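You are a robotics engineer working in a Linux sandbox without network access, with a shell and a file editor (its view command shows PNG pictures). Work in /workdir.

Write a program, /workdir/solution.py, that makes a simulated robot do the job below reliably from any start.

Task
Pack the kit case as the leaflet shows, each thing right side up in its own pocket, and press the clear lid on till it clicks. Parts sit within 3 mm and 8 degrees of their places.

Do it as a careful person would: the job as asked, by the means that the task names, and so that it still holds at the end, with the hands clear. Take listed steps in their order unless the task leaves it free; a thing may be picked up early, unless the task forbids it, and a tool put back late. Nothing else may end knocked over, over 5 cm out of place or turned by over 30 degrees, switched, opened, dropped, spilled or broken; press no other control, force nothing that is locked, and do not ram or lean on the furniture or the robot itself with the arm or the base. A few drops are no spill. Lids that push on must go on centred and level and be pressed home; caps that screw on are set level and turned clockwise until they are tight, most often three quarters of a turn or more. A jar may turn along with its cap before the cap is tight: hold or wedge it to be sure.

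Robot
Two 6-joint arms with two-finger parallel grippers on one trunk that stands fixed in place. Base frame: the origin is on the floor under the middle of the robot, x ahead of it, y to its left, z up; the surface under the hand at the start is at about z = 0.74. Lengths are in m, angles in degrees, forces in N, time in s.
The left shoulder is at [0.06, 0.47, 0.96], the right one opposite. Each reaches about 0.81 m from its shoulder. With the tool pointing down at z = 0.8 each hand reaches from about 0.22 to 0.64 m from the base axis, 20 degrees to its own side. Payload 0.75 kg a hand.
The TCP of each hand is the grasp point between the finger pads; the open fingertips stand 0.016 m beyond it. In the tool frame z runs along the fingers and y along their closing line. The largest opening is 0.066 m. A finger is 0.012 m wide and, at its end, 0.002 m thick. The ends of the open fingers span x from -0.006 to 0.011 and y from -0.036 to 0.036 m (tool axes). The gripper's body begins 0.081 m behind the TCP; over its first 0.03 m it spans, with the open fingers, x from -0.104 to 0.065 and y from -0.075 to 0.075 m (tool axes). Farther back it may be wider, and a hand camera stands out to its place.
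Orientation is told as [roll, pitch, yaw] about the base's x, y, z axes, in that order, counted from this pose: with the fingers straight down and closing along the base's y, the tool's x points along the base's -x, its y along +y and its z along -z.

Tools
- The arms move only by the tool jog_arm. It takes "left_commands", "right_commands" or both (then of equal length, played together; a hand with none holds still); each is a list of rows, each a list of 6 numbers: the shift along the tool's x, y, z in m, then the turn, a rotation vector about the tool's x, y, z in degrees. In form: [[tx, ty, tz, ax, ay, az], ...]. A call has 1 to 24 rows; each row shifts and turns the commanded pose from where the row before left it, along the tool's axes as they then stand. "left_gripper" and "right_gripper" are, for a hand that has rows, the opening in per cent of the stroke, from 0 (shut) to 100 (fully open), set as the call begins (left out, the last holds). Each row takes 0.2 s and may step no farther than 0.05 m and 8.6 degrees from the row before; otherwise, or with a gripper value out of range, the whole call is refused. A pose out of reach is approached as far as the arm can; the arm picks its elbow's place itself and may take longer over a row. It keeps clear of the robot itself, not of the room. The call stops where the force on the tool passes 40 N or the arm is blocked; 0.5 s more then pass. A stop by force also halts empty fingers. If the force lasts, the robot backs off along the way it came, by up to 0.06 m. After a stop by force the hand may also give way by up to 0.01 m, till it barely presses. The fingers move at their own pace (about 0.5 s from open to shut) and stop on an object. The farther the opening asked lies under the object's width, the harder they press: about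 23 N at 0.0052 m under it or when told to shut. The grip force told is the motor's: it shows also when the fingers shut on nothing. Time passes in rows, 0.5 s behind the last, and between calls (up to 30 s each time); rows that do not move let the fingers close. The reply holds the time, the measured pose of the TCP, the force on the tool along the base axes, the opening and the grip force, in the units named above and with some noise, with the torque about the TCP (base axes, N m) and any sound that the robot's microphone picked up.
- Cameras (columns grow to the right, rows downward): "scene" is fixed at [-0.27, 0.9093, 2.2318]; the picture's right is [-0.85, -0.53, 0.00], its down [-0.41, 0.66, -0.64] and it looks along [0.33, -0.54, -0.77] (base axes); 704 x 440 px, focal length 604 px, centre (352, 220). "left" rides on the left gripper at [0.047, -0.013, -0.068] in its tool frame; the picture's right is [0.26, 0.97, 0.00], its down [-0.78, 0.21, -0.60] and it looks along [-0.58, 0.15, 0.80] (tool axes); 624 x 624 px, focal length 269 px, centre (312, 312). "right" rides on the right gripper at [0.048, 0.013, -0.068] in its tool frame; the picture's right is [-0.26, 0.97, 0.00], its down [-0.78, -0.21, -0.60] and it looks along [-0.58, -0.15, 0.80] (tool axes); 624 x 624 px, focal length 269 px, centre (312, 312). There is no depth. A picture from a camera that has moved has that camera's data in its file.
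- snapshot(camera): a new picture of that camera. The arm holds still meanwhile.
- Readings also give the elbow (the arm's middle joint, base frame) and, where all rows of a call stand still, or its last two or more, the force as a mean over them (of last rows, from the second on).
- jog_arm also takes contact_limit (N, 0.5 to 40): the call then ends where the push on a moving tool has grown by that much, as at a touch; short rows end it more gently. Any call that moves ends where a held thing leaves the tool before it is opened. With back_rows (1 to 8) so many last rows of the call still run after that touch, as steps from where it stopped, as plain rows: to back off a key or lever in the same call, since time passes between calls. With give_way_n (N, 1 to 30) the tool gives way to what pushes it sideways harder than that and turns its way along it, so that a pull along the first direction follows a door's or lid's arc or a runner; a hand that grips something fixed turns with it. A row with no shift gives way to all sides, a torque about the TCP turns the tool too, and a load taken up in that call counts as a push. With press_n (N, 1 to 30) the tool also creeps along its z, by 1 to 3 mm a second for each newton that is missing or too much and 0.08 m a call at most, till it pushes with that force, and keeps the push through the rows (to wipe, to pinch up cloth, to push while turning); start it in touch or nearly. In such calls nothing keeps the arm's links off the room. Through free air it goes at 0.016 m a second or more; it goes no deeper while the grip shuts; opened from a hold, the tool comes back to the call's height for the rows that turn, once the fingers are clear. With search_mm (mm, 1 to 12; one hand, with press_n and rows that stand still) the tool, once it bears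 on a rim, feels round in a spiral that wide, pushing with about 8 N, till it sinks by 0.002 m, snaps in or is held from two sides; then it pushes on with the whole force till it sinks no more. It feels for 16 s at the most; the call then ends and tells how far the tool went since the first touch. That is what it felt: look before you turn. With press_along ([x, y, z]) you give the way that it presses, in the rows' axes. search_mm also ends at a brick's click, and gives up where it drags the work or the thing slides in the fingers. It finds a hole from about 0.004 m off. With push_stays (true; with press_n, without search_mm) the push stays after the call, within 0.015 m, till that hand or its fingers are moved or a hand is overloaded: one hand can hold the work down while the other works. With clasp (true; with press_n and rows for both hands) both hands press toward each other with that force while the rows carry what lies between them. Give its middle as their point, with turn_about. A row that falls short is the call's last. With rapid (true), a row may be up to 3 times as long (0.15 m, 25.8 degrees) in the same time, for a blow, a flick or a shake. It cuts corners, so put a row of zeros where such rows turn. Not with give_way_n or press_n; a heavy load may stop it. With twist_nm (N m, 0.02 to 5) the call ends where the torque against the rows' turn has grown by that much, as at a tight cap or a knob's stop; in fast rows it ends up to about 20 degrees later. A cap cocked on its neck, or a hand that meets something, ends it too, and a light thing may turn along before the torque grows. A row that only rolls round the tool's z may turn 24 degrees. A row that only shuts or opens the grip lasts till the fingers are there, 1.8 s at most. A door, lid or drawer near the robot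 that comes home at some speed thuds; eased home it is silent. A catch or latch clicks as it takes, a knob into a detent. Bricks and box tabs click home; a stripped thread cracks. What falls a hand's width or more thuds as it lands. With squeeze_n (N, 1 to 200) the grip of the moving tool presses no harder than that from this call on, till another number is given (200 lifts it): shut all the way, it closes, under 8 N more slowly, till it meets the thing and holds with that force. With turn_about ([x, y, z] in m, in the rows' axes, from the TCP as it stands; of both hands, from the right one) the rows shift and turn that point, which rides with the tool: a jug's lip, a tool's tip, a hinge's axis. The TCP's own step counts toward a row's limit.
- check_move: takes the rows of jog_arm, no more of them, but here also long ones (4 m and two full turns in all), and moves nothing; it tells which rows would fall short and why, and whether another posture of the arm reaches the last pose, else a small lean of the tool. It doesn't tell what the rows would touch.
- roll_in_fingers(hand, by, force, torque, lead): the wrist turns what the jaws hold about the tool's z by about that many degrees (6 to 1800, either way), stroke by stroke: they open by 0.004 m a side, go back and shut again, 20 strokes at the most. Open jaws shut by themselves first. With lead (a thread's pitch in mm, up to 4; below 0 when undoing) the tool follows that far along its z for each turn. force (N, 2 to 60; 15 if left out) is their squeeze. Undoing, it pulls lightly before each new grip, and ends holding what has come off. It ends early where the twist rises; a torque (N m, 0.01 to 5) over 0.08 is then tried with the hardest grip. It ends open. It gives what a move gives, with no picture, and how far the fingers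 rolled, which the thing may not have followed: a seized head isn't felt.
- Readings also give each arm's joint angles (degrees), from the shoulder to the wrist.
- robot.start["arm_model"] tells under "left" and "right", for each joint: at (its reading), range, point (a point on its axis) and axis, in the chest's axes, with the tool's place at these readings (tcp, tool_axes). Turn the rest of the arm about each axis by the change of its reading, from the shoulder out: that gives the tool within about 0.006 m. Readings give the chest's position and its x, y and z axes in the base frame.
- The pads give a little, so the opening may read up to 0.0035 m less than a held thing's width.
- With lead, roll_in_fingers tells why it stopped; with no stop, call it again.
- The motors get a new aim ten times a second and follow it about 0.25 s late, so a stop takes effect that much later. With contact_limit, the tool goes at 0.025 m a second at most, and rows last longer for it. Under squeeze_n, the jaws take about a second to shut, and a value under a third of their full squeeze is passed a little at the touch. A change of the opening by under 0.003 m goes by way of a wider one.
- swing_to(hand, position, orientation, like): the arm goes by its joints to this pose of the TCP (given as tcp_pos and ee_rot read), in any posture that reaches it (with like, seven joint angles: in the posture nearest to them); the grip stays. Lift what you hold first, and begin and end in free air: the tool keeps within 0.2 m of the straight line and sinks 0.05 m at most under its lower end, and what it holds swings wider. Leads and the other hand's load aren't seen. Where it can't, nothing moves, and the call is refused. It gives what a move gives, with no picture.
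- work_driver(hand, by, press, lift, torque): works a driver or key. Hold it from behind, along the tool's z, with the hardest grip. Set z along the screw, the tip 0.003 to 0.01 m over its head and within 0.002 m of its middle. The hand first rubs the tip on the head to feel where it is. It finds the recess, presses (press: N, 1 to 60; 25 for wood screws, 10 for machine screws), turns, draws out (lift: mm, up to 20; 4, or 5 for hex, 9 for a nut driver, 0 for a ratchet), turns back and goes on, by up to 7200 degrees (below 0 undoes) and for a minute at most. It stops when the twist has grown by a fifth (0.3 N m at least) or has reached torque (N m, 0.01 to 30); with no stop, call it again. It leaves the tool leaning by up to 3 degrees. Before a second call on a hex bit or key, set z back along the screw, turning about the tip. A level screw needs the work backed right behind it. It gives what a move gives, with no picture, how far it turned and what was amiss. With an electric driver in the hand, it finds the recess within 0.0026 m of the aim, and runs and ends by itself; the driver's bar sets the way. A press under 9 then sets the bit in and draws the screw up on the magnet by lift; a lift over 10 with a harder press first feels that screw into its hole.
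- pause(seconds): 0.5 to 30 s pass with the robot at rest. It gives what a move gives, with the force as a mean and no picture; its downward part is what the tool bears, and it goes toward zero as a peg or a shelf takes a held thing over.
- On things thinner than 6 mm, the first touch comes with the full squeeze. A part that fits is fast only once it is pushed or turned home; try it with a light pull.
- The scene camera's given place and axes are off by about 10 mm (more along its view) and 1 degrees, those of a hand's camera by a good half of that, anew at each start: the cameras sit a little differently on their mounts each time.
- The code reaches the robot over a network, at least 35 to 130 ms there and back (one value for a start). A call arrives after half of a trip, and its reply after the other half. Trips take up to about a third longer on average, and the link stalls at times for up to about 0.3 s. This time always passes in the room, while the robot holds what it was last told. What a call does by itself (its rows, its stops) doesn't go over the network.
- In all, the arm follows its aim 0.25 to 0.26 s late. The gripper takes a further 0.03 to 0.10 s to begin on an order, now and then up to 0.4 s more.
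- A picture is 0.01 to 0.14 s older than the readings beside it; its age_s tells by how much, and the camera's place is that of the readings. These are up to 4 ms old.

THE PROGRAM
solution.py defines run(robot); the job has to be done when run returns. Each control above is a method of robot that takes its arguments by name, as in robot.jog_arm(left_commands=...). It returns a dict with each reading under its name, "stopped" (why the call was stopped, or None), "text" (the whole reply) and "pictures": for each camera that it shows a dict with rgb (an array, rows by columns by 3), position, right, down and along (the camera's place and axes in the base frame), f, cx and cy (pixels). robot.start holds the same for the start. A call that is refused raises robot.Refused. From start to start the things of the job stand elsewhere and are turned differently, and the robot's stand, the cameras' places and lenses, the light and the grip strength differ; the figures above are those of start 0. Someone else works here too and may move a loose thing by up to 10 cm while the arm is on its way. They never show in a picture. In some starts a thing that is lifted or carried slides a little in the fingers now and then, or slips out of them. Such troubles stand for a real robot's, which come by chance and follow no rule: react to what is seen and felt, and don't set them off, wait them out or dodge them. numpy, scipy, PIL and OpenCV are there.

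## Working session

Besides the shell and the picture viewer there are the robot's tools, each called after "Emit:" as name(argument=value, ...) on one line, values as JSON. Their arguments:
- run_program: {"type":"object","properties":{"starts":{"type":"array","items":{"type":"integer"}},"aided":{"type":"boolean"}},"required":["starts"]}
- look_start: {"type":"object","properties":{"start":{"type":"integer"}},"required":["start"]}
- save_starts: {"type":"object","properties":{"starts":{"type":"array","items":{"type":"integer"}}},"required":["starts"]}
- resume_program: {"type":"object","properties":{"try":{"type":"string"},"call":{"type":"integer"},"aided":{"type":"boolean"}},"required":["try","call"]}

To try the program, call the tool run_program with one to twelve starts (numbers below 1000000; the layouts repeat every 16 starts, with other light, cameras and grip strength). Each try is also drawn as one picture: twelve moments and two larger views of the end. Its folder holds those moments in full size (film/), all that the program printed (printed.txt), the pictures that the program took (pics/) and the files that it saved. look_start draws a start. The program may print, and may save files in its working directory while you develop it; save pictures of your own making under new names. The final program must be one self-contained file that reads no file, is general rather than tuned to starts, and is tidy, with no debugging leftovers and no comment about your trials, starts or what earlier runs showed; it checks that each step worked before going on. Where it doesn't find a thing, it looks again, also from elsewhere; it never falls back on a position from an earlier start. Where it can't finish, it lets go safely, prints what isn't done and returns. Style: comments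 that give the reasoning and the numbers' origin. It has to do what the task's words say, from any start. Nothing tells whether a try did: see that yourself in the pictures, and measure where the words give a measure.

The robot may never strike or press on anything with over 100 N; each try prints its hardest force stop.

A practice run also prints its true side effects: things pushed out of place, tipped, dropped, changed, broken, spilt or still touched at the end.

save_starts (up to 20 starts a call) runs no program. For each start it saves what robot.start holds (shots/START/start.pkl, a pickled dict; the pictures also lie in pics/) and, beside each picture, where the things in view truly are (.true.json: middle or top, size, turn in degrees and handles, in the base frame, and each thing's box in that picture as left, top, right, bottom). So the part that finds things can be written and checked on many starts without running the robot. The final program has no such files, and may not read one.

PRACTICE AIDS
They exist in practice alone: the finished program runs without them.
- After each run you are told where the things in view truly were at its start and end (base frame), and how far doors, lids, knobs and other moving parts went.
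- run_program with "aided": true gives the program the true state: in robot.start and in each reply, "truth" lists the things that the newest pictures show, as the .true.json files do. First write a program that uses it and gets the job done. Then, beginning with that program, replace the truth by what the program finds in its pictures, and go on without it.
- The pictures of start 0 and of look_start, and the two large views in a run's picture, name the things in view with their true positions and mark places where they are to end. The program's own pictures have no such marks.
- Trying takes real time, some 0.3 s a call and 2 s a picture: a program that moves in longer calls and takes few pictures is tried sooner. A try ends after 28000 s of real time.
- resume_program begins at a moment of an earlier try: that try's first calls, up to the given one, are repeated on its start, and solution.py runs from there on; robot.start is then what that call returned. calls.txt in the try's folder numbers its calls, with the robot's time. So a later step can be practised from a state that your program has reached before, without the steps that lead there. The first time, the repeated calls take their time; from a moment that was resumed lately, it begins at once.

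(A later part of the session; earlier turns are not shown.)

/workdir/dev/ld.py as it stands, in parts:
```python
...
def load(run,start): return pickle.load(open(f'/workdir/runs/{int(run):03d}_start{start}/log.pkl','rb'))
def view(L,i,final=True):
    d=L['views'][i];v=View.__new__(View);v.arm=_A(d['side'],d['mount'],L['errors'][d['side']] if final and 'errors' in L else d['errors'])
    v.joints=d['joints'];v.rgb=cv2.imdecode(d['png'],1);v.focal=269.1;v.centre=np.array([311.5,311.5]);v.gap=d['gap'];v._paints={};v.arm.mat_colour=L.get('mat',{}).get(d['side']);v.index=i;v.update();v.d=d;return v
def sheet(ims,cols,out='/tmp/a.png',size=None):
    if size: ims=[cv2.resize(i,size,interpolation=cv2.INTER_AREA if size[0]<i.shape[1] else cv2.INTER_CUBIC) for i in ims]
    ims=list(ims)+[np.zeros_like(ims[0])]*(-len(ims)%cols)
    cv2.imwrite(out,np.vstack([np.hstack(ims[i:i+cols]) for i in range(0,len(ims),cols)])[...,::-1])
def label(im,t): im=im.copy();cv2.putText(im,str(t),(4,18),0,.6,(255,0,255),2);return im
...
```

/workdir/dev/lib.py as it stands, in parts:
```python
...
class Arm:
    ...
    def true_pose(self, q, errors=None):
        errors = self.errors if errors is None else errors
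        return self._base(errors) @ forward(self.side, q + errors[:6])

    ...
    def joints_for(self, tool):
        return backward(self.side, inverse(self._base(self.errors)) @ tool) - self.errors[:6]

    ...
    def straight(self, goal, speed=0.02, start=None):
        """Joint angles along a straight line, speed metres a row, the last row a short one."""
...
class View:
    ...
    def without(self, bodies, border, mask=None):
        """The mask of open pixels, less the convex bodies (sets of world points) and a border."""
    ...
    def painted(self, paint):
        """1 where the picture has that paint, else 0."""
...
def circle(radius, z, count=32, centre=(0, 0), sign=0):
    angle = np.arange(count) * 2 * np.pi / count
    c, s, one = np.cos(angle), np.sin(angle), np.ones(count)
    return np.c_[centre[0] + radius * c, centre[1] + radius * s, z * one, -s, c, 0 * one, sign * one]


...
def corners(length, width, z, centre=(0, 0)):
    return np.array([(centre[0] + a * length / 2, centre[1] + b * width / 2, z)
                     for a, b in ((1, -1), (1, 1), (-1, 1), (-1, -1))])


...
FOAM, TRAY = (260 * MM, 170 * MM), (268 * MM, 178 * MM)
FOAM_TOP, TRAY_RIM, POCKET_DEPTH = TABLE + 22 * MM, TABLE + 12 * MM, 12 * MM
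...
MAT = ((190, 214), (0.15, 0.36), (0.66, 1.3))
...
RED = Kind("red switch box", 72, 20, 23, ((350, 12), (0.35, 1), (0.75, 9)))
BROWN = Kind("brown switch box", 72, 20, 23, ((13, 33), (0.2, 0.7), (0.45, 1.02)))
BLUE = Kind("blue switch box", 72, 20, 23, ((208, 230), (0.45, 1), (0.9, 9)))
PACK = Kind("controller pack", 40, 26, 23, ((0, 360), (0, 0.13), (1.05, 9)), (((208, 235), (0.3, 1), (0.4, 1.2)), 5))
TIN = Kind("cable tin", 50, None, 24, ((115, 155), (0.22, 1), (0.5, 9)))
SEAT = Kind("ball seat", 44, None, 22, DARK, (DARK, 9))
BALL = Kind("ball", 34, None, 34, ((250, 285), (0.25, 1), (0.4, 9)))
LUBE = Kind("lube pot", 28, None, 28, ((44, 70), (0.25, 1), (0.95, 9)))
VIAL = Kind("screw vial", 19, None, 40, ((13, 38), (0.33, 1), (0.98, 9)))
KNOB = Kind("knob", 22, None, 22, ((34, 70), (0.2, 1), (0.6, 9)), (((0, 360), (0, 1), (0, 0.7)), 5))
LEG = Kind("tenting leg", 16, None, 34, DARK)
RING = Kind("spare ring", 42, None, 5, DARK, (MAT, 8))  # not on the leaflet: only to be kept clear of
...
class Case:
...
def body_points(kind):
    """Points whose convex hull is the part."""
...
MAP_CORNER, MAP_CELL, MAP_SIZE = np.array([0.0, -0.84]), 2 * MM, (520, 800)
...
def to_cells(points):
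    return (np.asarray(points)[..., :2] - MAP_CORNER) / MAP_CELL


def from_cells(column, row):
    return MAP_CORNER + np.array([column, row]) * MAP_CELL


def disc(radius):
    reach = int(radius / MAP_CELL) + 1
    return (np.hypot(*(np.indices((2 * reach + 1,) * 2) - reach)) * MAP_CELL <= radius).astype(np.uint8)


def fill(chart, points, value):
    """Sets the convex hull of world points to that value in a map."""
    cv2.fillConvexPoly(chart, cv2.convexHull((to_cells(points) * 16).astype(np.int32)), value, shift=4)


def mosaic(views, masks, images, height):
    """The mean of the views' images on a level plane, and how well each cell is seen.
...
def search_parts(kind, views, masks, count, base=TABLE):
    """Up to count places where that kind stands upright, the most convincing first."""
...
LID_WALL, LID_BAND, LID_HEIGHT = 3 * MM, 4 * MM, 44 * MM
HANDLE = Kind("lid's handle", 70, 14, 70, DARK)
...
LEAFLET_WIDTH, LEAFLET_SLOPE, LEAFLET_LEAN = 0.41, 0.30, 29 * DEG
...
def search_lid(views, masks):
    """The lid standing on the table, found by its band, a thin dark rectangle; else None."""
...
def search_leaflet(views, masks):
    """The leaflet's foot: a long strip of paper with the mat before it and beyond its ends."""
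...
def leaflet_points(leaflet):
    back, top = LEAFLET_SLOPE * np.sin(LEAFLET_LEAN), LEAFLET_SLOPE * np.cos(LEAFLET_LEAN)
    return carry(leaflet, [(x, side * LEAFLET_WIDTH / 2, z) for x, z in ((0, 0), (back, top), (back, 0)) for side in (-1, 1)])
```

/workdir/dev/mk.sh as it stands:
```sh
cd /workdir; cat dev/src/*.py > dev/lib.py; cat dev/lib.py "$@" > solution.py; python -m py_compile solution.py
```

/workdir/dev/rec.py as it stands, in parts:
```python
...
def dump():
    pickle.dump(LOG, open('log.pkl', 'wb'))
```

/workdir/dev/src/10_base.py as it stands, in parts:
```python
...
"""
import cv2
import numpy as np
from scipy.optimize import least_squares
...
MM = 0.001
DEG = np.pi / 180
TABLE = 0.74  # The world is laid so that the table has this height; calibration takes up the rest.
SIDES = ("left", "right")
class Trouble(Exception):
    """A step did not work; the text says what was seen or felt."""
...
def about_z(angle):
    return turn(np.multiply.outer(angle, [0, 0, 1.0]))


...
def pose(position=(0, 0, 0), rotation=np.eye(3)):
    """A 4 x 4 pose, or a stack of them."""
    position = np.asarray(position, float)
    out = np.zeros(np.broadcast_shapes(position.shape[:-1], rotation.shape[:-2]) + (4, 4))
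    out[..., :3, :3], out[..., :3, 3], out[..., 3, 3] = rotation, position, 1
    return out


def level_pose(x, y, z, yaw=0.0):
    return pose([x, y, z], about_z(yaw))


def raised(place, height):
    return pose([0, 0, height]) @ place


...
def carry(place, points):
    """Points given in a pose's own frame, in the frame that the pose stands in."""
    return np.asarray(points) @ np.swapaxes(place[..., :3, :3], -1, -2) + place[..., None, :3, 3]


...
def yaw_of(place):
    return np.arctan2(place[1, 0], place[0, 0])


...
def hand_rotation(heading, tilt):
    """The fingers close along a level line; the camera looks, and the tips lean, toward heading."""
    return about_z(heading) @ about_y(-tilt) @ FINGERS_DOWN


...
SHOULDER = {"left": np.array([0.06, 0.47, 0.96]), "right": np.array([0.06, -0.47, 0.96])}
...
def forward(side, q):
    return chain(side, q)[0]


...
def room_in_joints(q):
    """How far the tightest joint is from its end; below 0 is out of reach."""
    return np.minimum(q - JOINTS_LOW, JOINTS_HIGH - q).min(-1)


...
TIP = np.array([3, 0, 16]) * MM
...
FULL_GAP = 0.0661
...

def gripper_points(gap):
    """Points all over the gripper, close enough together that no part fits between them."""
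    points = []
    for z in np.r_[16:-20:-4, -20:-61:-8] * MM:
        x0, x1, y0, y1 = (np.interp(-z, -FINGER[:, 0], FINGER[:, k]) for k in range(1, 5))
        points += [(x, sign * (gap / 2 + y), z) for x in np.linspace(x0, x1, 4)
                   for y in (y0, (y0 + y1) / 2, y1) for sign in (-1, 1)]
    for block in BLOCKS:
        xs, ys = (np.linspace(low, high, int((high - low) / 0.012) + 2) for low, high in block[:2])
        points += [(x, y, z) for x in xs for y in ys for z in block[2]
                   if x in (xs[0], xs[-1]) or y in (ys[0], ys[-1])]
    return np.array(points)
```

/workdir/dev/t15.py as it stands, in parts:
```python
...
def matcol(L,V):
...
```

View /tmp/a.png

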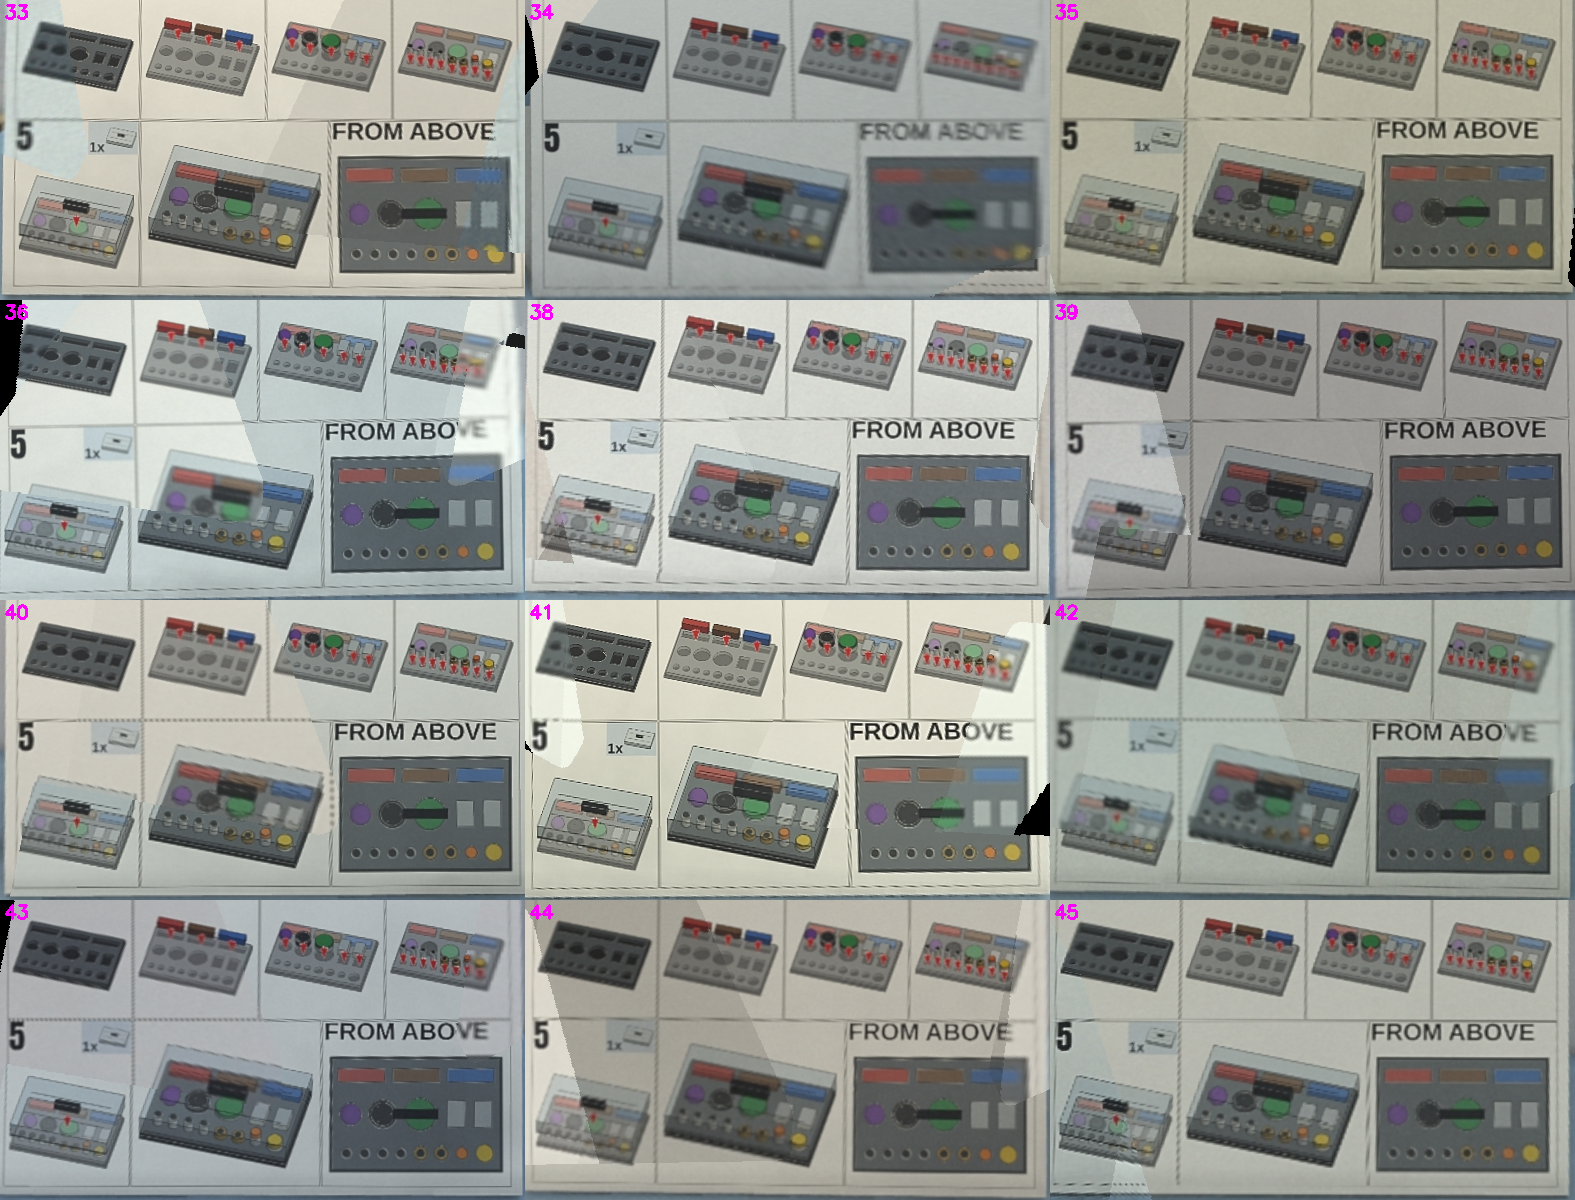

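```bash
cd /workdir && cat > dev/src/60_scene.py <<'E'


# ---------------------------------------------------------------- what stands where

class Part:
    def __init__(self, kind, place):
        self.kind, self.place = kind, place

    @property
    def points(self):
        return carry(self.place, body_points(self.kind))


def lid_bodies(lid, height=LID_HEIGHT):
    """The lid's box up to a height (the band alone hides anything), and its handle."""
    handle = [corners(HANDLE.length, HANDLE.width, z) for z in (LID_HEIGHT, HANDLE.height)]
    return [carry(lid, np.r_[corners(*TRAY, 0), corners(*TRAY, height)]), carry(lid, np.vstack(handle))]


class Terrain:
    """The height of whatever stands on the table, widened by ever larger margins."""
    MARGINS = np.array([0, 2, 4, 8, 16]) * MM

    def __init__(self, bodies, leaflet, strange):
        self.heights = np.full(MAP_SIZE[::-1], TABLE, np.float32)
        for points in sorted(bodies, key=lambda points: points[:, 2].max()):
            fill(self.heights, points, float(points[:, 2].max()))
        if leaflet is not None:
            ramp = np.zeros_like(self.heights)
            back = LEAFLET_SLOPE * np.sin(LEAFLET_LEAN)
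            for start in np.arange(0, back, MAP_CELL):
                fill(ramp, carry(leaflet, corners(back - start, LEAFLET_WIDTH, 0, ((back + start) / 2, 0))),
                     TABLE + (start + MAP_CELL) / np.tan(LEAFLET_LEAN))
            self.heights = np.maximum(self.heights, ramp)
        self.maps = [cv2.dilate(self.heights, disc(margin)) for margin in self.MARGINS]
        # What is neither mat nor known is taken to be as tall as the tallest thing on the bench.
        self.wary = np.maximum(self.maps[-1], np.where(strange, TABLE + 0.075, 0))

    @staticmethod
    def _over(chart, points):
        cells = np.clip(to_cells(points) + 0.5, 0, np.array(MAP_SIZE) - 1).astype(int)
        return (points[..., 2] - chart[cells[..., 1], cells[..., 0]]).min(-1)

    def headroom(self, points):
        """How far sets of points are above all things, with the widest margin."""
        return self._over(self.wary, points)

    def crowding(self, points):
        """A cost for sets of points that grows as they come near to things, till they touch."""
        costs = (np.inf, 6, 2, 0.6, 0.2)
        total = sum(np.where(self._over(chart, points) < 0.5 * MM, cost, 0) for chart, cost in zip(self.maps, costs))
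        return total + 0.3 * (self.headroom(points) < 0)


class Scene:
    def __init__(self):
        self.case, self.lid, self.leaflet, self.loose = Case(), None, None, []
        self.bare = np.zeros(MAP_SIZE[::-1], bool)     # where nothing but mat and known things was seen
        self.strange = np.zeros(MAP_SIZE[::-1], bool)  # where something large and unknown was seen

    def seat(self, pocket, case=None):
        """Where the foot of a pocket's part belongs."""
        return (self.case.place if case is None else case) @ raised(pocket.place, -POCKET_DEPTH)

    def case_body(self):
        return carry(self.case.place, np.r_[corners(*TRAY, 0), corners(*TRAY, TABLE - FOAM_TOP)])

    def bodies(self, skip=None, lid_height=LID_BAND):
        """All but the case itself and one part, as convex sets of points."""
        found = [part.points for part in self.loose if part is not skip]
        found += [carry(self.seat(pocket), body_points(pocket.kind)).clip([-9, -9, FOAM_TOP], 9)
                  for pocket in self.case.pockets if pocket.filled and pocket is not skip]
        return found + (lid_bodies(self.lid, lid_height) if self.lid is not None else [])

    def terrain(self, skip=None):
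        return Terrain(self.bodies(skip, LID_HEIGHT) + [self.case_body()], self.leaflet, self.strange)

    def take_stock(self, views):
        """Finds the leaflet, the lid and all parts that are still to be packed in views of the table."""
        self.loose, self.lid = [], None
        masks = [view.without(self.bodies() + [self.case_body()], 2) for view in views]

        def explain(bodies):
            masks[:] = [view.without(bodies, 2, mask) for view, mask in zip(views, masks)]

        if self.leaflet is None:
            self.leaflet = search_leaflet(views, masks)
        if self.leaflet is not None:
            explain([leaflet_points(self.leaflet)])
        lid = search_lid(views, masks)
        if lid:
            self.lid = level_pose(*lid.place[:2, 3], TABLE, yaw_of(lid.place))
            explain(lid_bodies(self.lid, LID_BAND))
        # Plain colours first: what they explain can no longer be taken for a part of a like colour.
        for kind in (RED, BLUE, BROWN, PACK, TIN, BALL, SEAT, LUBE, KNOB, VIAL, RING, LEG):
            count = sum(pocket.kind is kind and not pocket.filled for pocket in self.case.pockets) + (kind is RING)
            parts = [Part(kind, place) for _, place in search_parts(kind, views, masks, count)] if count else []
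            self.loose += parts
            explain([part.points for part in parts])
        mat, weight = mosaic(views, masks, [view.painted(MAT) for view in views], TABLE)
        known = np.zeros(MAP_SIZE[::-1], np.uint8)
        for points in self.bodies() + [self.case_body()]:
            fill(known, points, 1)
        known = cv2.dilate(known, disc(8 * MM)) > 0
        self.bare = known | ((mat > 0.4) & (weight > 0.01))
        self.strange = cv2.morphologyEx((~self.bare & (weight > 0.01)).astype(np.uint8), cv2.MORPH_OPEN, disc(12 * MM)) > 0

    def free_spots(self, terrain, radius):
        """Places on a 3 cm grid with that much bare mat all round them."""
        room = cv2.distanceTransform((self.bare & (terrain.heights < TABLE + MM)).astype(np.uint8), cv2.DIST_L2, 5)
        step = int(0.03 / MAP_CELL)
        return [from_cells(column, row) for row, column in np.argwhere(room[::step, ::step] * MAP_CELL > radius) * step]
E
cat > dev/src/70_plan.py <<'E'


# ---------------------------------------------------------------- choosing a grasp
# Far places are reached only with the fingers leaning outward. A part keeps the lean that it was
# taken with, so one lean has to suit both ends; where none does, it is set down on the way.

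PAD = np.array([3, 0, 10]) * MM  # the spot on the pads that is put on the part: 6 mm from the tips
TILTS = np.arange(-20, 46, 5) * DEG
HOVER = 0.05                     # over a grasp: high enough to see under the part that is held
SPARE_AT_PICK, SPARE_AT_RELEASE = 14 * MM, 5 * MM  # opening beyond the part's width
RELAY_COST = 5


def grip_height(kind):
    """Of PAD over the part's foot: near the top, as the lower half sinks into the pocket."""
    if kind is BALL:
        return kind.height / 2
    return kind.height - (11 * MM if kind is HANDLE else 6 * MM + 0.35 * (kind.height - 22 * MM))


def sink_depth(kind, tilt):
    """How deep a part goes into its pocket while the lowest corner of the tips stays 2 mm over the foam."""
    tips = grip_height(kind) - (TIP - PAD)[2] * np.cos(tilt) - 5 * MM * np.abs(np.sin(tilt))
    return np.minimum(tips - 2 * MM, POCKET_DEPTH - 2 * MM)


def opening(kind, spare):
    return min(kind.width + spare, FULL_GAP)


def grasps_of(kind):
    """Tool poses in the part's frame by [way][heading]; a way is a lean and a shift along the part.

    All headings of one way hold the part alike, as it is the same all round or from either end.
    Returns them with each way's lean and cost.
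    """
    headings = np.arange(0, 360, 10 if kind.round else 180) * DEG
    shifts = [0.0] if kind.length < 0.06 or kind.round else [0.0, -15 * MM]
    tilt, shift = (a.ravel() for a in np.meshgrid(TILTS, shifts))
    own = pose(np.outer(shift, [1, 0, 0]) + [0, 0, grip_height(kind)], hand_rotation(0 * tilt, tilt)) @ pose(-PAD)
    return pose(rotation=about_z(headings)) @ own[:, None], tilt, (tilt / (25 * DEG)) ** 2 + (shift != 0) * 1.0


def grasp_costs(arm, tools, terrain, gap):
    """How awkward each of the tool poses is; infinite where out of reach or in something's way."""
    q = arm.joints_for(tools)
    room = np.minimum(room_in_joints(q), room_in_joints(arm.joints_for(raised(tools, HOVER))))
    costs = np.full(room.shape, np.inf)
    fine = room > 0
    # A hand that looks outward has its camera on the free side and its wrist far from any end.
    costs[fine] = (terrain.crowding(carry(tools[fine], gripper_points(gap))) + np.exp(-room[fine] / (8 * DEG))
                   + 0.2 * q[fine][:, 5] ** 2 + 0.5 * q[fine][:, 3] ** 2)
    return costs


class Move:
    """One arm takes a part with one grasp and lets it go with another; both in the part's frame."""

    def __init__(self, cost, arm, take, leave, tilt, spot=None):
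        self.cost, self.arm, self.take, self.leave, self.tilt, self.spot = cost, arm, take, leave, tilt, spot


def plan_move(arms, scene, part, goal, into_pocket=True):
    """The best next move of a part toward its goal, straight there or to a spot between; else None."""
    kind, terrain = part.kind, scene.terrain(skip=part)
    grasps, tilts, way_costs = grasps_of(kind)

    def costs_at(places, spare):
        return np.array([grasp_costs(arm, places @ grasps, terrain, opening(kind, spare)) for arm in arms])

    def best(start, end, spot=None):
        total = start.min(2) + end.min(2) + way_costs
        k, way = np.unravel_index(total.argmin(), total.shape)
        return Move(total[k, way], arms[k], grasps[way, start[k, way].argmin()], grasps[way, end[k, way].argmin()],
                    tilts[way], spot)

    short = (POCKET_DEPTH - sink_depth(kind, tilts)) * into_pocket
    start = costs_at(part.place, SPARE_AT_PICK)
    end = costs_at(pose(np.outer(short, [0, 0, 1]))[:, None] @ goal, SPARE_AT_RELEASE)
    move = best(start, end)
    least = (start.min(2) + way_costs).min() + (end.min(2) + way_costs).min() + RELAY_COST
    if move.cost > least:
        reach = np.hypot(*TRAY) / 2 if kind is HANDLE else kind.length / 2
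        spots = sorted(scene.free_spots(terrain, reach + 15 * MM),
                       key=lambda spot: max(np.linalg.norm(spot - SHOULDER[side][:2]) for side in SIDES))
        for spot in spots[:12] + spots[12:200:8]:
            for yaw in [0] if kind.round else np.arange(0, 180, 30) * DEG:
                place = level_pose(*spot, TABLE, yaw)
                between = costs_at(place, SPARE_AT_PICK)
                first = best(start, between, place)
                first.cost += best(between, end).cost + RELAY_COST
                if first.cost < move.cost:
                    move = first
    return move if np.isfinite(move.cost) else None


# ---------------------------------------------------------------- the way through the air

def sweep(arm, start, end, speed=0.035):
    """Joint angles that change evenly from start to end, about speed metres and 7 degrees a row."""
    apart = np.linalg.norm(forward(arm.side, end)[:3, 3] - forward(arm.side, start)[:3, 3])
    count = int(max(np.abs(end - start).max() / (7 * DEG), apart / speed)) + 1
    return [start + (end - start) * k / count for k in range(1, count + 1)]


def route(arm, goal, terrain, points):
    """The lowest way to a tool pose that keeps points (tool axes) 15 mm above all things.

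    Straight up, across, and straight down; where the leaflet juts into the sweep, or the height
    is out of reach, the arm draws in toward its shoulder on the way.
    """
    start, options = arm.tool, []
    for extra in np.arange(0, 0.2, 0.01):
        level = min(start[2, 3], goal[2, 3]) + extra
        ends = [raised(end, max(0, level - end[2, 3])) for end in (start, goal)]
        first, last = (arm.joints_for(end) for end in ends)
        for draw_in in (0, 0.05, 0.12):
            stops = [first, last]
            if draw_in:
                for share in (0.15, 0.85):
                    middle = arm.true_pose(first + (last - first) * share)
                    inward = (SHOULDER[arm.side] - middle[:3, 3]) * [1, 1, 0]
                    stops.insert(-1, arm.joints_for(pose(inward / np.linalg.norm(inward) * draw_in) @ middle))
            if room_in_joints(np.array(stops)).min() < -3 * DEG:
                continue
            across = [q for a, b in zip(stops, stops[1:]) for q in sweep(arm, a, b)]
            checked = [first] + [q for a, b in zip(stops, stops[1:]) for q in sweep(arm, a, b, 0.015)]
            headroom = terrain.headroom(carry(np.array([arm.true_pose(q) for q in checked]), points)).min()
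            options.append((min(headroom, 15 * MM), -extra - draw_in, ends, across))
        if options and max(option[0] for option in options) >= 15 * MM:
            break
    headroom, _, ends, across = max(options, key=lambda option: option[:2], default=(-1, 0, 0, 0))
    if headroom < 0:
        raise Trouble(f"the {arm.side} arm has no clear way")
    up = arm.straight(ends[0]) if ends[0][2, 3] > start[2, 3] + MM else []
    down = arm.straight(goal, start=ends[1]) if ends[1][2, 3] > goal[2, 3] + MM else []
    return up + across + down
E
python - <<'E'
p='dev/src/10_base.py';s=open(p).read()
s=s.replace('import cv2\n','from functools import lru_cache\n\nimport cv2\n',1)
s=s.replace('def gripper_points(gap):','@lru_cache\ndef gripper_points(gap):')
open(p,'w').write(s)
E
cat > dev/t18.py <<'E'
import sys;sys.path.insert(0,'dev')
from ld import *
from ld import _A
from t15 import matcol
import os
def scene_of(s):
    f=f'/tmp/scene{s}.pkl'
    L=load(12,s);V=[view(L,i) for i in range(len(L['views']))];col=matcol(L,V)
    for v in V:v.arm.mat_colour=col[v.arm.side]
    arms=[[v.arm for v in V if v.arm.side==side][0] for side in SIDES]
    sc=Scene();sc.case.place=L['case']
    if os.path.exists(f):
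        d=pickle.load(open(f,'rb'));K={k.name:k for k in vars(lib).values() if isinstance(k,Kind)}
        sc.lid,sc.leaflet,sc.bare,sc.strange=d[:4];sc.loose=[Part(K[n],P) for n,P in d[4]]
    else:
        sc.take_stock([v for v in V if v.d['tag']=='survey' or v.index%3==0])
        pickle.dump((sc.lid,sc.leaflet,sc.bare,sc.strange,[(p.kind.name,p.place) for p in sc.loose]),open(f,'wb'))
    return sc,arms
if __name__=='__main__':
  for s in map(int,sys.argv[1:]):
    sc,arms=scene_of(s);t=time.time();out=''
    T=sc.terrain();im=np.dstack([sc.strange*120,sc.bare*90,sc.bare*0]).astype(np.uint8);im[T.heights>TABLE+.001]=255
    for pk in sc.case.pockets:
        for _ in range(3):
            c=[(plan_move(arms,sc,p,sc.seat(pk)),p) for p in sc.loose if p.kind is pk.kind];c=[x for x in c if x[0]]
            if not c: out+=' %s:NONE'%pk.kind.name[:4];break
            m,p=min(c,key=lambda x:x[0].cost)
            out+=' %s:%s%d/%.1f%s'%(pk.kind.name[:4],m.arm.side[0],round(m.tilt/DEG),m.cost,'>' if m.spot is not None else '')
            if m.spot is None: sc.loose.remove(p);pk.filled=True;break
            p.place=m.spot;cv2.circle(im,tuple(to_cells(m.spot[:2,3]).astype(int).tolist()),4,(0,0,255),-1)
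    lid=Part(HANDLE,sc.lid);sc.lid=None
    m=plan_move(arms,sc,lid,raised(sc.case.place,-.01),False)
    out+=' LID '+('%s%d/%.1f%s'%(m.arm.side[0],round(m.tilt/DEG),m.cost,'>' if m.spot is not None else '') if m else 'NONE')
    print(s,out,'t%.0f'%(time.time()-t));cv2.imwrite(f'/tmp/m{s}.png',label(im.transpose(1,0,2)[::-1,::-1][60:].copy(),s)[...,::-1])
E
sh dev/mk.sh dev/rec.py dev/e7.py; (python dev/t18.py 33 34 35 36 38 39 > /tmp/a.txt 2>&1 &  python dev/t18.py 40 41 42 43 44 45 > /tmp/b.txt 2>&1; wait); cat /tmp/a.txt /tmp/b.txt; python -c "
import sys;sys.path.insert(0,'dev')
from ld import *
sheet([cv2.imread(f'/tmp/m{s}.png')[...,::-1] for s in (33,34,35,36,38,39,40,41,42,43,44,45)],3,size=(520,300))"
```

```text
Traceback (most recent call last):
  File "/workdir/dev/t18.py", line 25, in <module>
    c=[(plan_move(arms,sc,p,sc.seat(pk)),p) for p in sc.loose if p.kind is pk.kind];c=[x for x in c if x[0]]
        ~~~~~~~~~^^^^^^^^^^^^^^^^^^^^^^^
  File "/workdir/dev/lib.py", line 1025, in plan_move
    start = costs_at(part.place, SPARE_AT_PICK)
  File "/workdir/dev/lib.py", line 1016, in costs_at
    return np.array([grasp_costs(arm, places @ grasps, terrain, opening(kind, spare)) for arm in arms])
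                     ~~~~~~~~~~~^^^^^^^^^^^^^^^^^^^^^^^^^^^^^^^^^^^^^^^^^^^^^^^^^^^^^
  File "/workdir/dev/lib.py", line 993, in grasp_costs
    q = arm.joints_for(tools)
  File "/workdir/dev/lib.py", line 222, in joints_for
    return backward(self.side, inverse(self._base(self.errors)) @ tool) - self.errors[:6]
           ~~~~~~~~^^^^^^^^^^^^^^^^^^^^^^^^^^^^^^^^^^^^^^^^^^^^^^^^^^^^
  File "/workdir/dev/lib.py", line 132, in backward
    m = np.swapaxes(about_z(swing) @ about_y(fore), -1, -2) @ tool[..., :3, :3]
                    ~~~~~~~^^^^^^^
  File "/workdir/dev/lib.py", line 36, in about_z
    return turn(np.multiply.outer(angle, [0, 0, 1.0]))
  File "/workdir/dev/lib.py", line 28, in turn
    return Rotation.from_rotvec(vector).as_matrix()
           ~~~~~~~~~~~~~~~~~~~~^^^^^^^^
  File "scipy/spatial/transform/_rotation.pyx", line 1280, in scipy.spatial.transform._rotation.Rotation.from_rotvec
ValueError: Expected `rot_vec` to have shape (3,) or (N, 3), got (28, 2, 3)
Traceback (most recent call last):
  File "/workdir/dev/t18.py", line 25, in <module>
    c=[(plan_move(arms,sc,p,sc.seat(pk)),p) for p in sc.loose if p.kind is pk.kind];c=[x for x in c if x[0]]
        ~~~~~~~~~^^^^^^^^^^^^^^^^^^^^^^^
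  File "/workdir/dev/lib.py", line 1025, in plan_move
    start = costs_at(part.place, SPARE_AT_PICK)
  File "/workdir/dev/lib.py", line 1016, in costs_at
    return np.array([grasp_costs(arm, places @ grasps, terrain, opening(kind, spare)) for arm in arms])
                     ~~~~~~~~~~~^^^^^^^^^^^^^^^^^^^^^^^^^^^^^^^^^^^^^^^^^^^^^^^^^^^^^
  File "/workdir/dev/lib.py", line 993, in grasp_costs
    q = arm.joints_for(tools)
  File "/workdir/dev/lib.py", line 222, in joints_for
    return backward(self.side, inverse(self._base(self.errors)) @ tool) - self.errors[:6]
           ~~~~~~~~^^^^^^^^^^^^^^^^^^^^^^^^^^^^^^^^^^^^^^^^^^^^^^^^^^^^
  File "/workdir/dev/lib.py", line 132, in backward
    m = np.swapaxes(about_z(swing) @ about_y(fore), -1, -2) @ tool[..., :3, :3]
                    ~~~~~~~^^^^^^^
  File "/workdir/dev/lib.py", line 36, in about_z
    return turn(np.multiply.outer(angle, [0, 0, 1.0]))
  File "/workdir/dev/lib.py", line 28, in turn
    return Rotation.from_rotvec(vector).as_matrix()
           ~~~~~~~~~~~~~~~~~~~~^^^^^^^^
  File "scipy/spatial/transform/_rotation.pyx", line 1280, in scipy.spatial.transform._rotation.Rotation.from_rotvec
ValueError: Expected `rot_vec` to have shape (3,) or (N, 3), got (28, 2, 3)[ WARN:0@0.277] global loadsave.cpp:275 findDecoder imread_('/tmp/m33.png'): can't open/read file: check file path/integrity
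Traceback (most recent call last):
  File "<string>", line 4, in <module>
    sheet([cv2.imread(f'/tmp/m{s}.png')[...,::-1] for s in (33,34,35,36,38,39,40,41,42,43,44,45)],3,size=(520,300))
           ~~~~~~~~~~~~~~~~~~~~~~~~~~~~^^^^^^^^^^
TypeError: 'NoneType' object is not subscriptable
```

View /tmp/a.png

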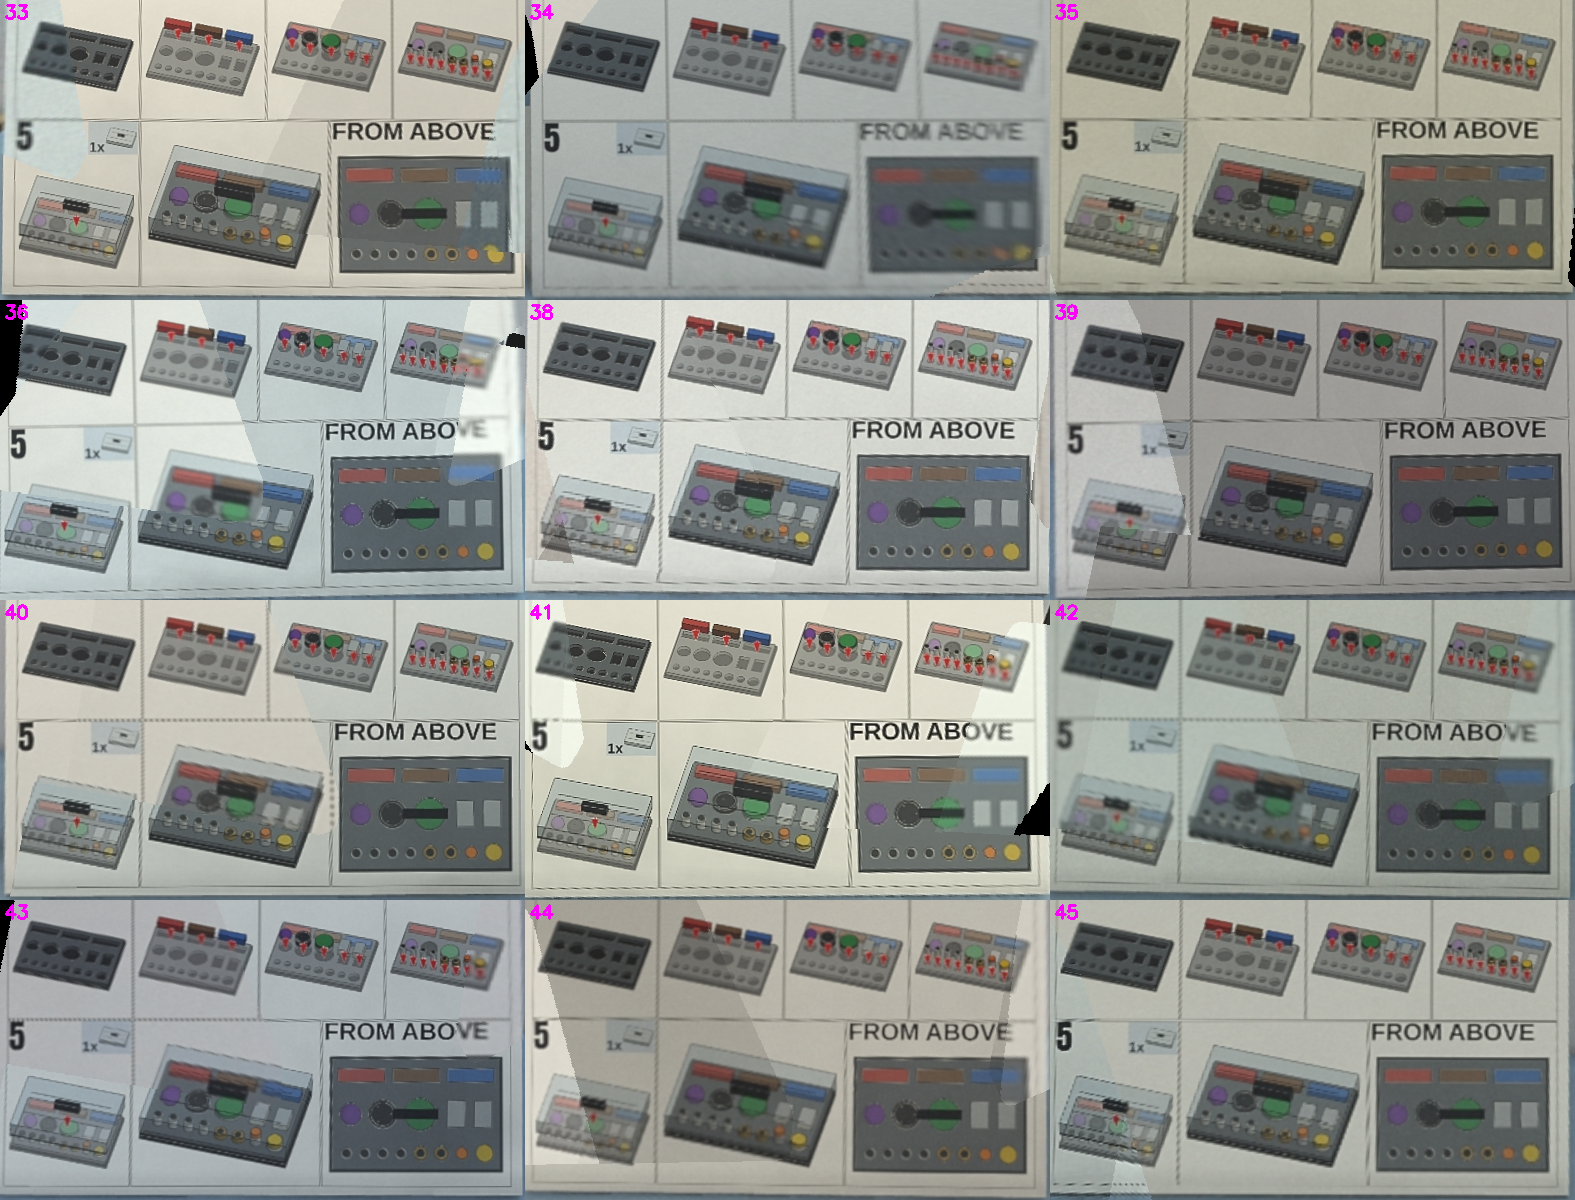

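```bash
cd /workdir && python - <<'E'
p='dev/src/10_base.py';s=open(p).read()
s=s.replace("    return Rotation.from_rotvec(vector).as_matrix()\n","    return Rotation.from_rotvec(np.reshape(vector, (-1, 3))).as_matrix().reshape(np.shape(vector) + (3,))\n",1)
open(p,'w').write(s)
E
cat > dev/all18.sh <<'E'
cd /workdir; sh dev/mk.sh; (python dev/t18.py 33 34 35 36 38 39 > /tmp/a.txt 2>&1 &  python dev/t18.py 40 41 42 43 44 45 > /tmp/b.txt 2>&1; wait); cat /tmp/a.txt /tmp/b.txt; python -c "
import sys;sys.path.insert(0,'dev')
from ld import *
sheet([cv2.imread(f'/tmp/m{s}.png')[...,::-1] for s in (33,34,35,36,38,39,40,41,42,43,44,45)],3,size=(480,276))"
E
sh dev/all18.sh
```

```text
33  red :r-5/6.0> red :l10/0.8 brow:r25/2.9 blue:r5/0.9 cabl:r20/1.2 ball:l0/0.2 ball:l0/0.2 cont:r0/1.2 cont:r-5/1.3 lube:l-15/1.9 scre:l10/0.5 knob:l10/0.6 knob:l-5/0.4 tent:l0/0.1 tent:l0/0.6 tent:l0/0.6 tent:l0/0.6 LID r10/0.8 t3
34  red :r15/2.3 brow:r0/0.6 blue:r-10/0.5 cabl:l30/3.3 ball:l40/5.7 ball:l10/7.4> ball:r25/2.0 cont:r0/0.9 cont:r-5/1.5 lube:l5/0.3 scre:l10/0.8 knob:l10/1.6 knob:l15/1.7 tent:l20/2.0 tent:l30/4.1 tent:r45/9.1 tent:l45/15.7 LID r5/0.9 t4
35  red :r0/0.3 brow:r5/1.2 blue:r10/7.9> blue:r25/2.2 cabl:l0/5.8> cabl:r5/0.6 ball:l35/4.6 ball:l30/2.9 cont:r10/1.7 cont:r30/5.5 lube:r30/2.3 scre:l25/7.3> scre:r10/0.5 knob:l5/5.6> knob:r5/0.4 knob:NONE tent:r30/3.0 tent:l5/5.9> tent:r15/0.7 tent:l15/6.4> tent:r5/0.7 tent:l45/5.9 LID r0/0.8 t23
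36  red :r0/0.7 brow:r10/1.8 blue:r5/10.8> blue:r35/5.3 cabl:l30/3.3 ball:l20/1.5 ball:l10/0.8 cont:r5/1.6 cont:r-20/3.3 lube:l35/9.1> lube:r5/0.4 scre:l0/5.5> scre:r5/0.3 knob:r5/0.4 knob:r40/5.2 tent:r20/2.2 tent:l30/3.5 tent:l25/2.6 tent:l20/2.5 LID r5/0.5 t7
38  red :r40/7.0 brow:r-15/2.1 blue:r0/1.2 cabl:l30/3.2 ball:l15/0.9 ball:l5/0.5 cont:r0/0.9 cont:r0/2.7 lube:r-5/0.2 scre:l40/5.0 knob:l30/3.6 knob:l45/15.1 tent:r0/0.3 tent:r5/0.9 tent:l5/0.9 tent:l25/2.4 LID r0/0.9 t2
39  red :r-5/0.7 brow:r5/0.7 blue:r-20/2.4 cabl:l20/1.3 ball:l15/1.1 ball:l15/1.2 cont:r0/1.5 cont:r-15/3.0 lube:r30/2.4 scre:l0/5.7> scre:r10/0.6 knob:l0/5.7> knob:r10/0.6 knob:l35/5.6 tent:r0/0.3 tent:r5/0.8 tent:r30/3.6 tent:l25/3.8 LID r0/0.7 t8
40  red :l20/2.1 brow:r30/5.4 blue:NONE cabl:l35/3.2 ball:l10/0.9 ball:l10/0.6 cont:r0/1.1 cont:r0/1.7 lube:l40/4.8 scre:l30/3.7 knob:l20/2.2 knob:l15/2.0 tent:l10/0.7 tent:l0/1.2 tent:l15/1.2 tent:l35/4.1 LID r10/0.7 t2
41  red :r-5/9.1> red :l35/3.6 brow:r20/2.8 blue:r0/1.0 cabl:r20/1.4 ball:l0/0.1 ball:l15/0.9 cont:r5/1.3 cont:r-5/1.9 lube:l10/0.5 scre:l5/0.4 knob:l10/0.8 knob:l0/0.7 tent:l0/0.2 tent:l-5/0.7 tent:l-5/0.7 tent:l-5/0.8 LID r15/1.4 t3
42  red :r5/0.9 brow:r-5/0.6 blue:r-5/0.4 cabl:r20/1.4 ball:l20/1.1 ball:l10/0.7 cont:r-5/0.8 cont:r-5/1.4 lube:l-5/5.3> lube:r0/0.1 scre:r5/0.6 knob:r15/2.1 knob:l25/2.6 tent:l15/1.2 tent:l10/1.3 tent:l5/1.0 tent:l0/0.9 LID r0/0.5 t4
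43  red :r-10/0.9 brow:r-10/0.9 blue:r-5/0.3 cabl:l20/1.3 ball:r25/2.2 ball:l10/6.1> ball:r10/0.5 cont:r-10/0.9 cont:r-10/1.8 lube:r20/1.6 scre:l0/0.4 knob:l5/1.2 knob:l15/1.3 tent:l15/1.3 tent:l20/2.2 tent:r25/3.1 tent:l30/6.1 LID r-5/0.7 t3
44  red :r10/1.5 brow:r5/0.6 blue:r-5/0.7 cabl:l30/2.3 ball:l15/1.9 ball:l5/0.6 cont:r-5/0.7 cont:r-5/1.7 lube:r25/2.7 scre:l40/5.2 knob:l30/3.8 knob:r35/4.6 tent:r5/0.4 tent:l15/0.7 tent:l5/0.8 tent:l0/0.9 LID r0/0.2 t4
45  red :r-20/2.7 brow:r5/1.5 blue:NONE cabl:r20/1.7 ball:l25/2.5 ball:l25/2.1 cont:r-5/0.7 cont:r-5/1.3 lube:r30/3.4 scre:r0/0.4 knob:l40/4.9 knob:NONE tent:r10/0.6 tent:l25/1.9 tent:l10/1.6 tent:l25/2.5 LID r0/0.3 t2
```

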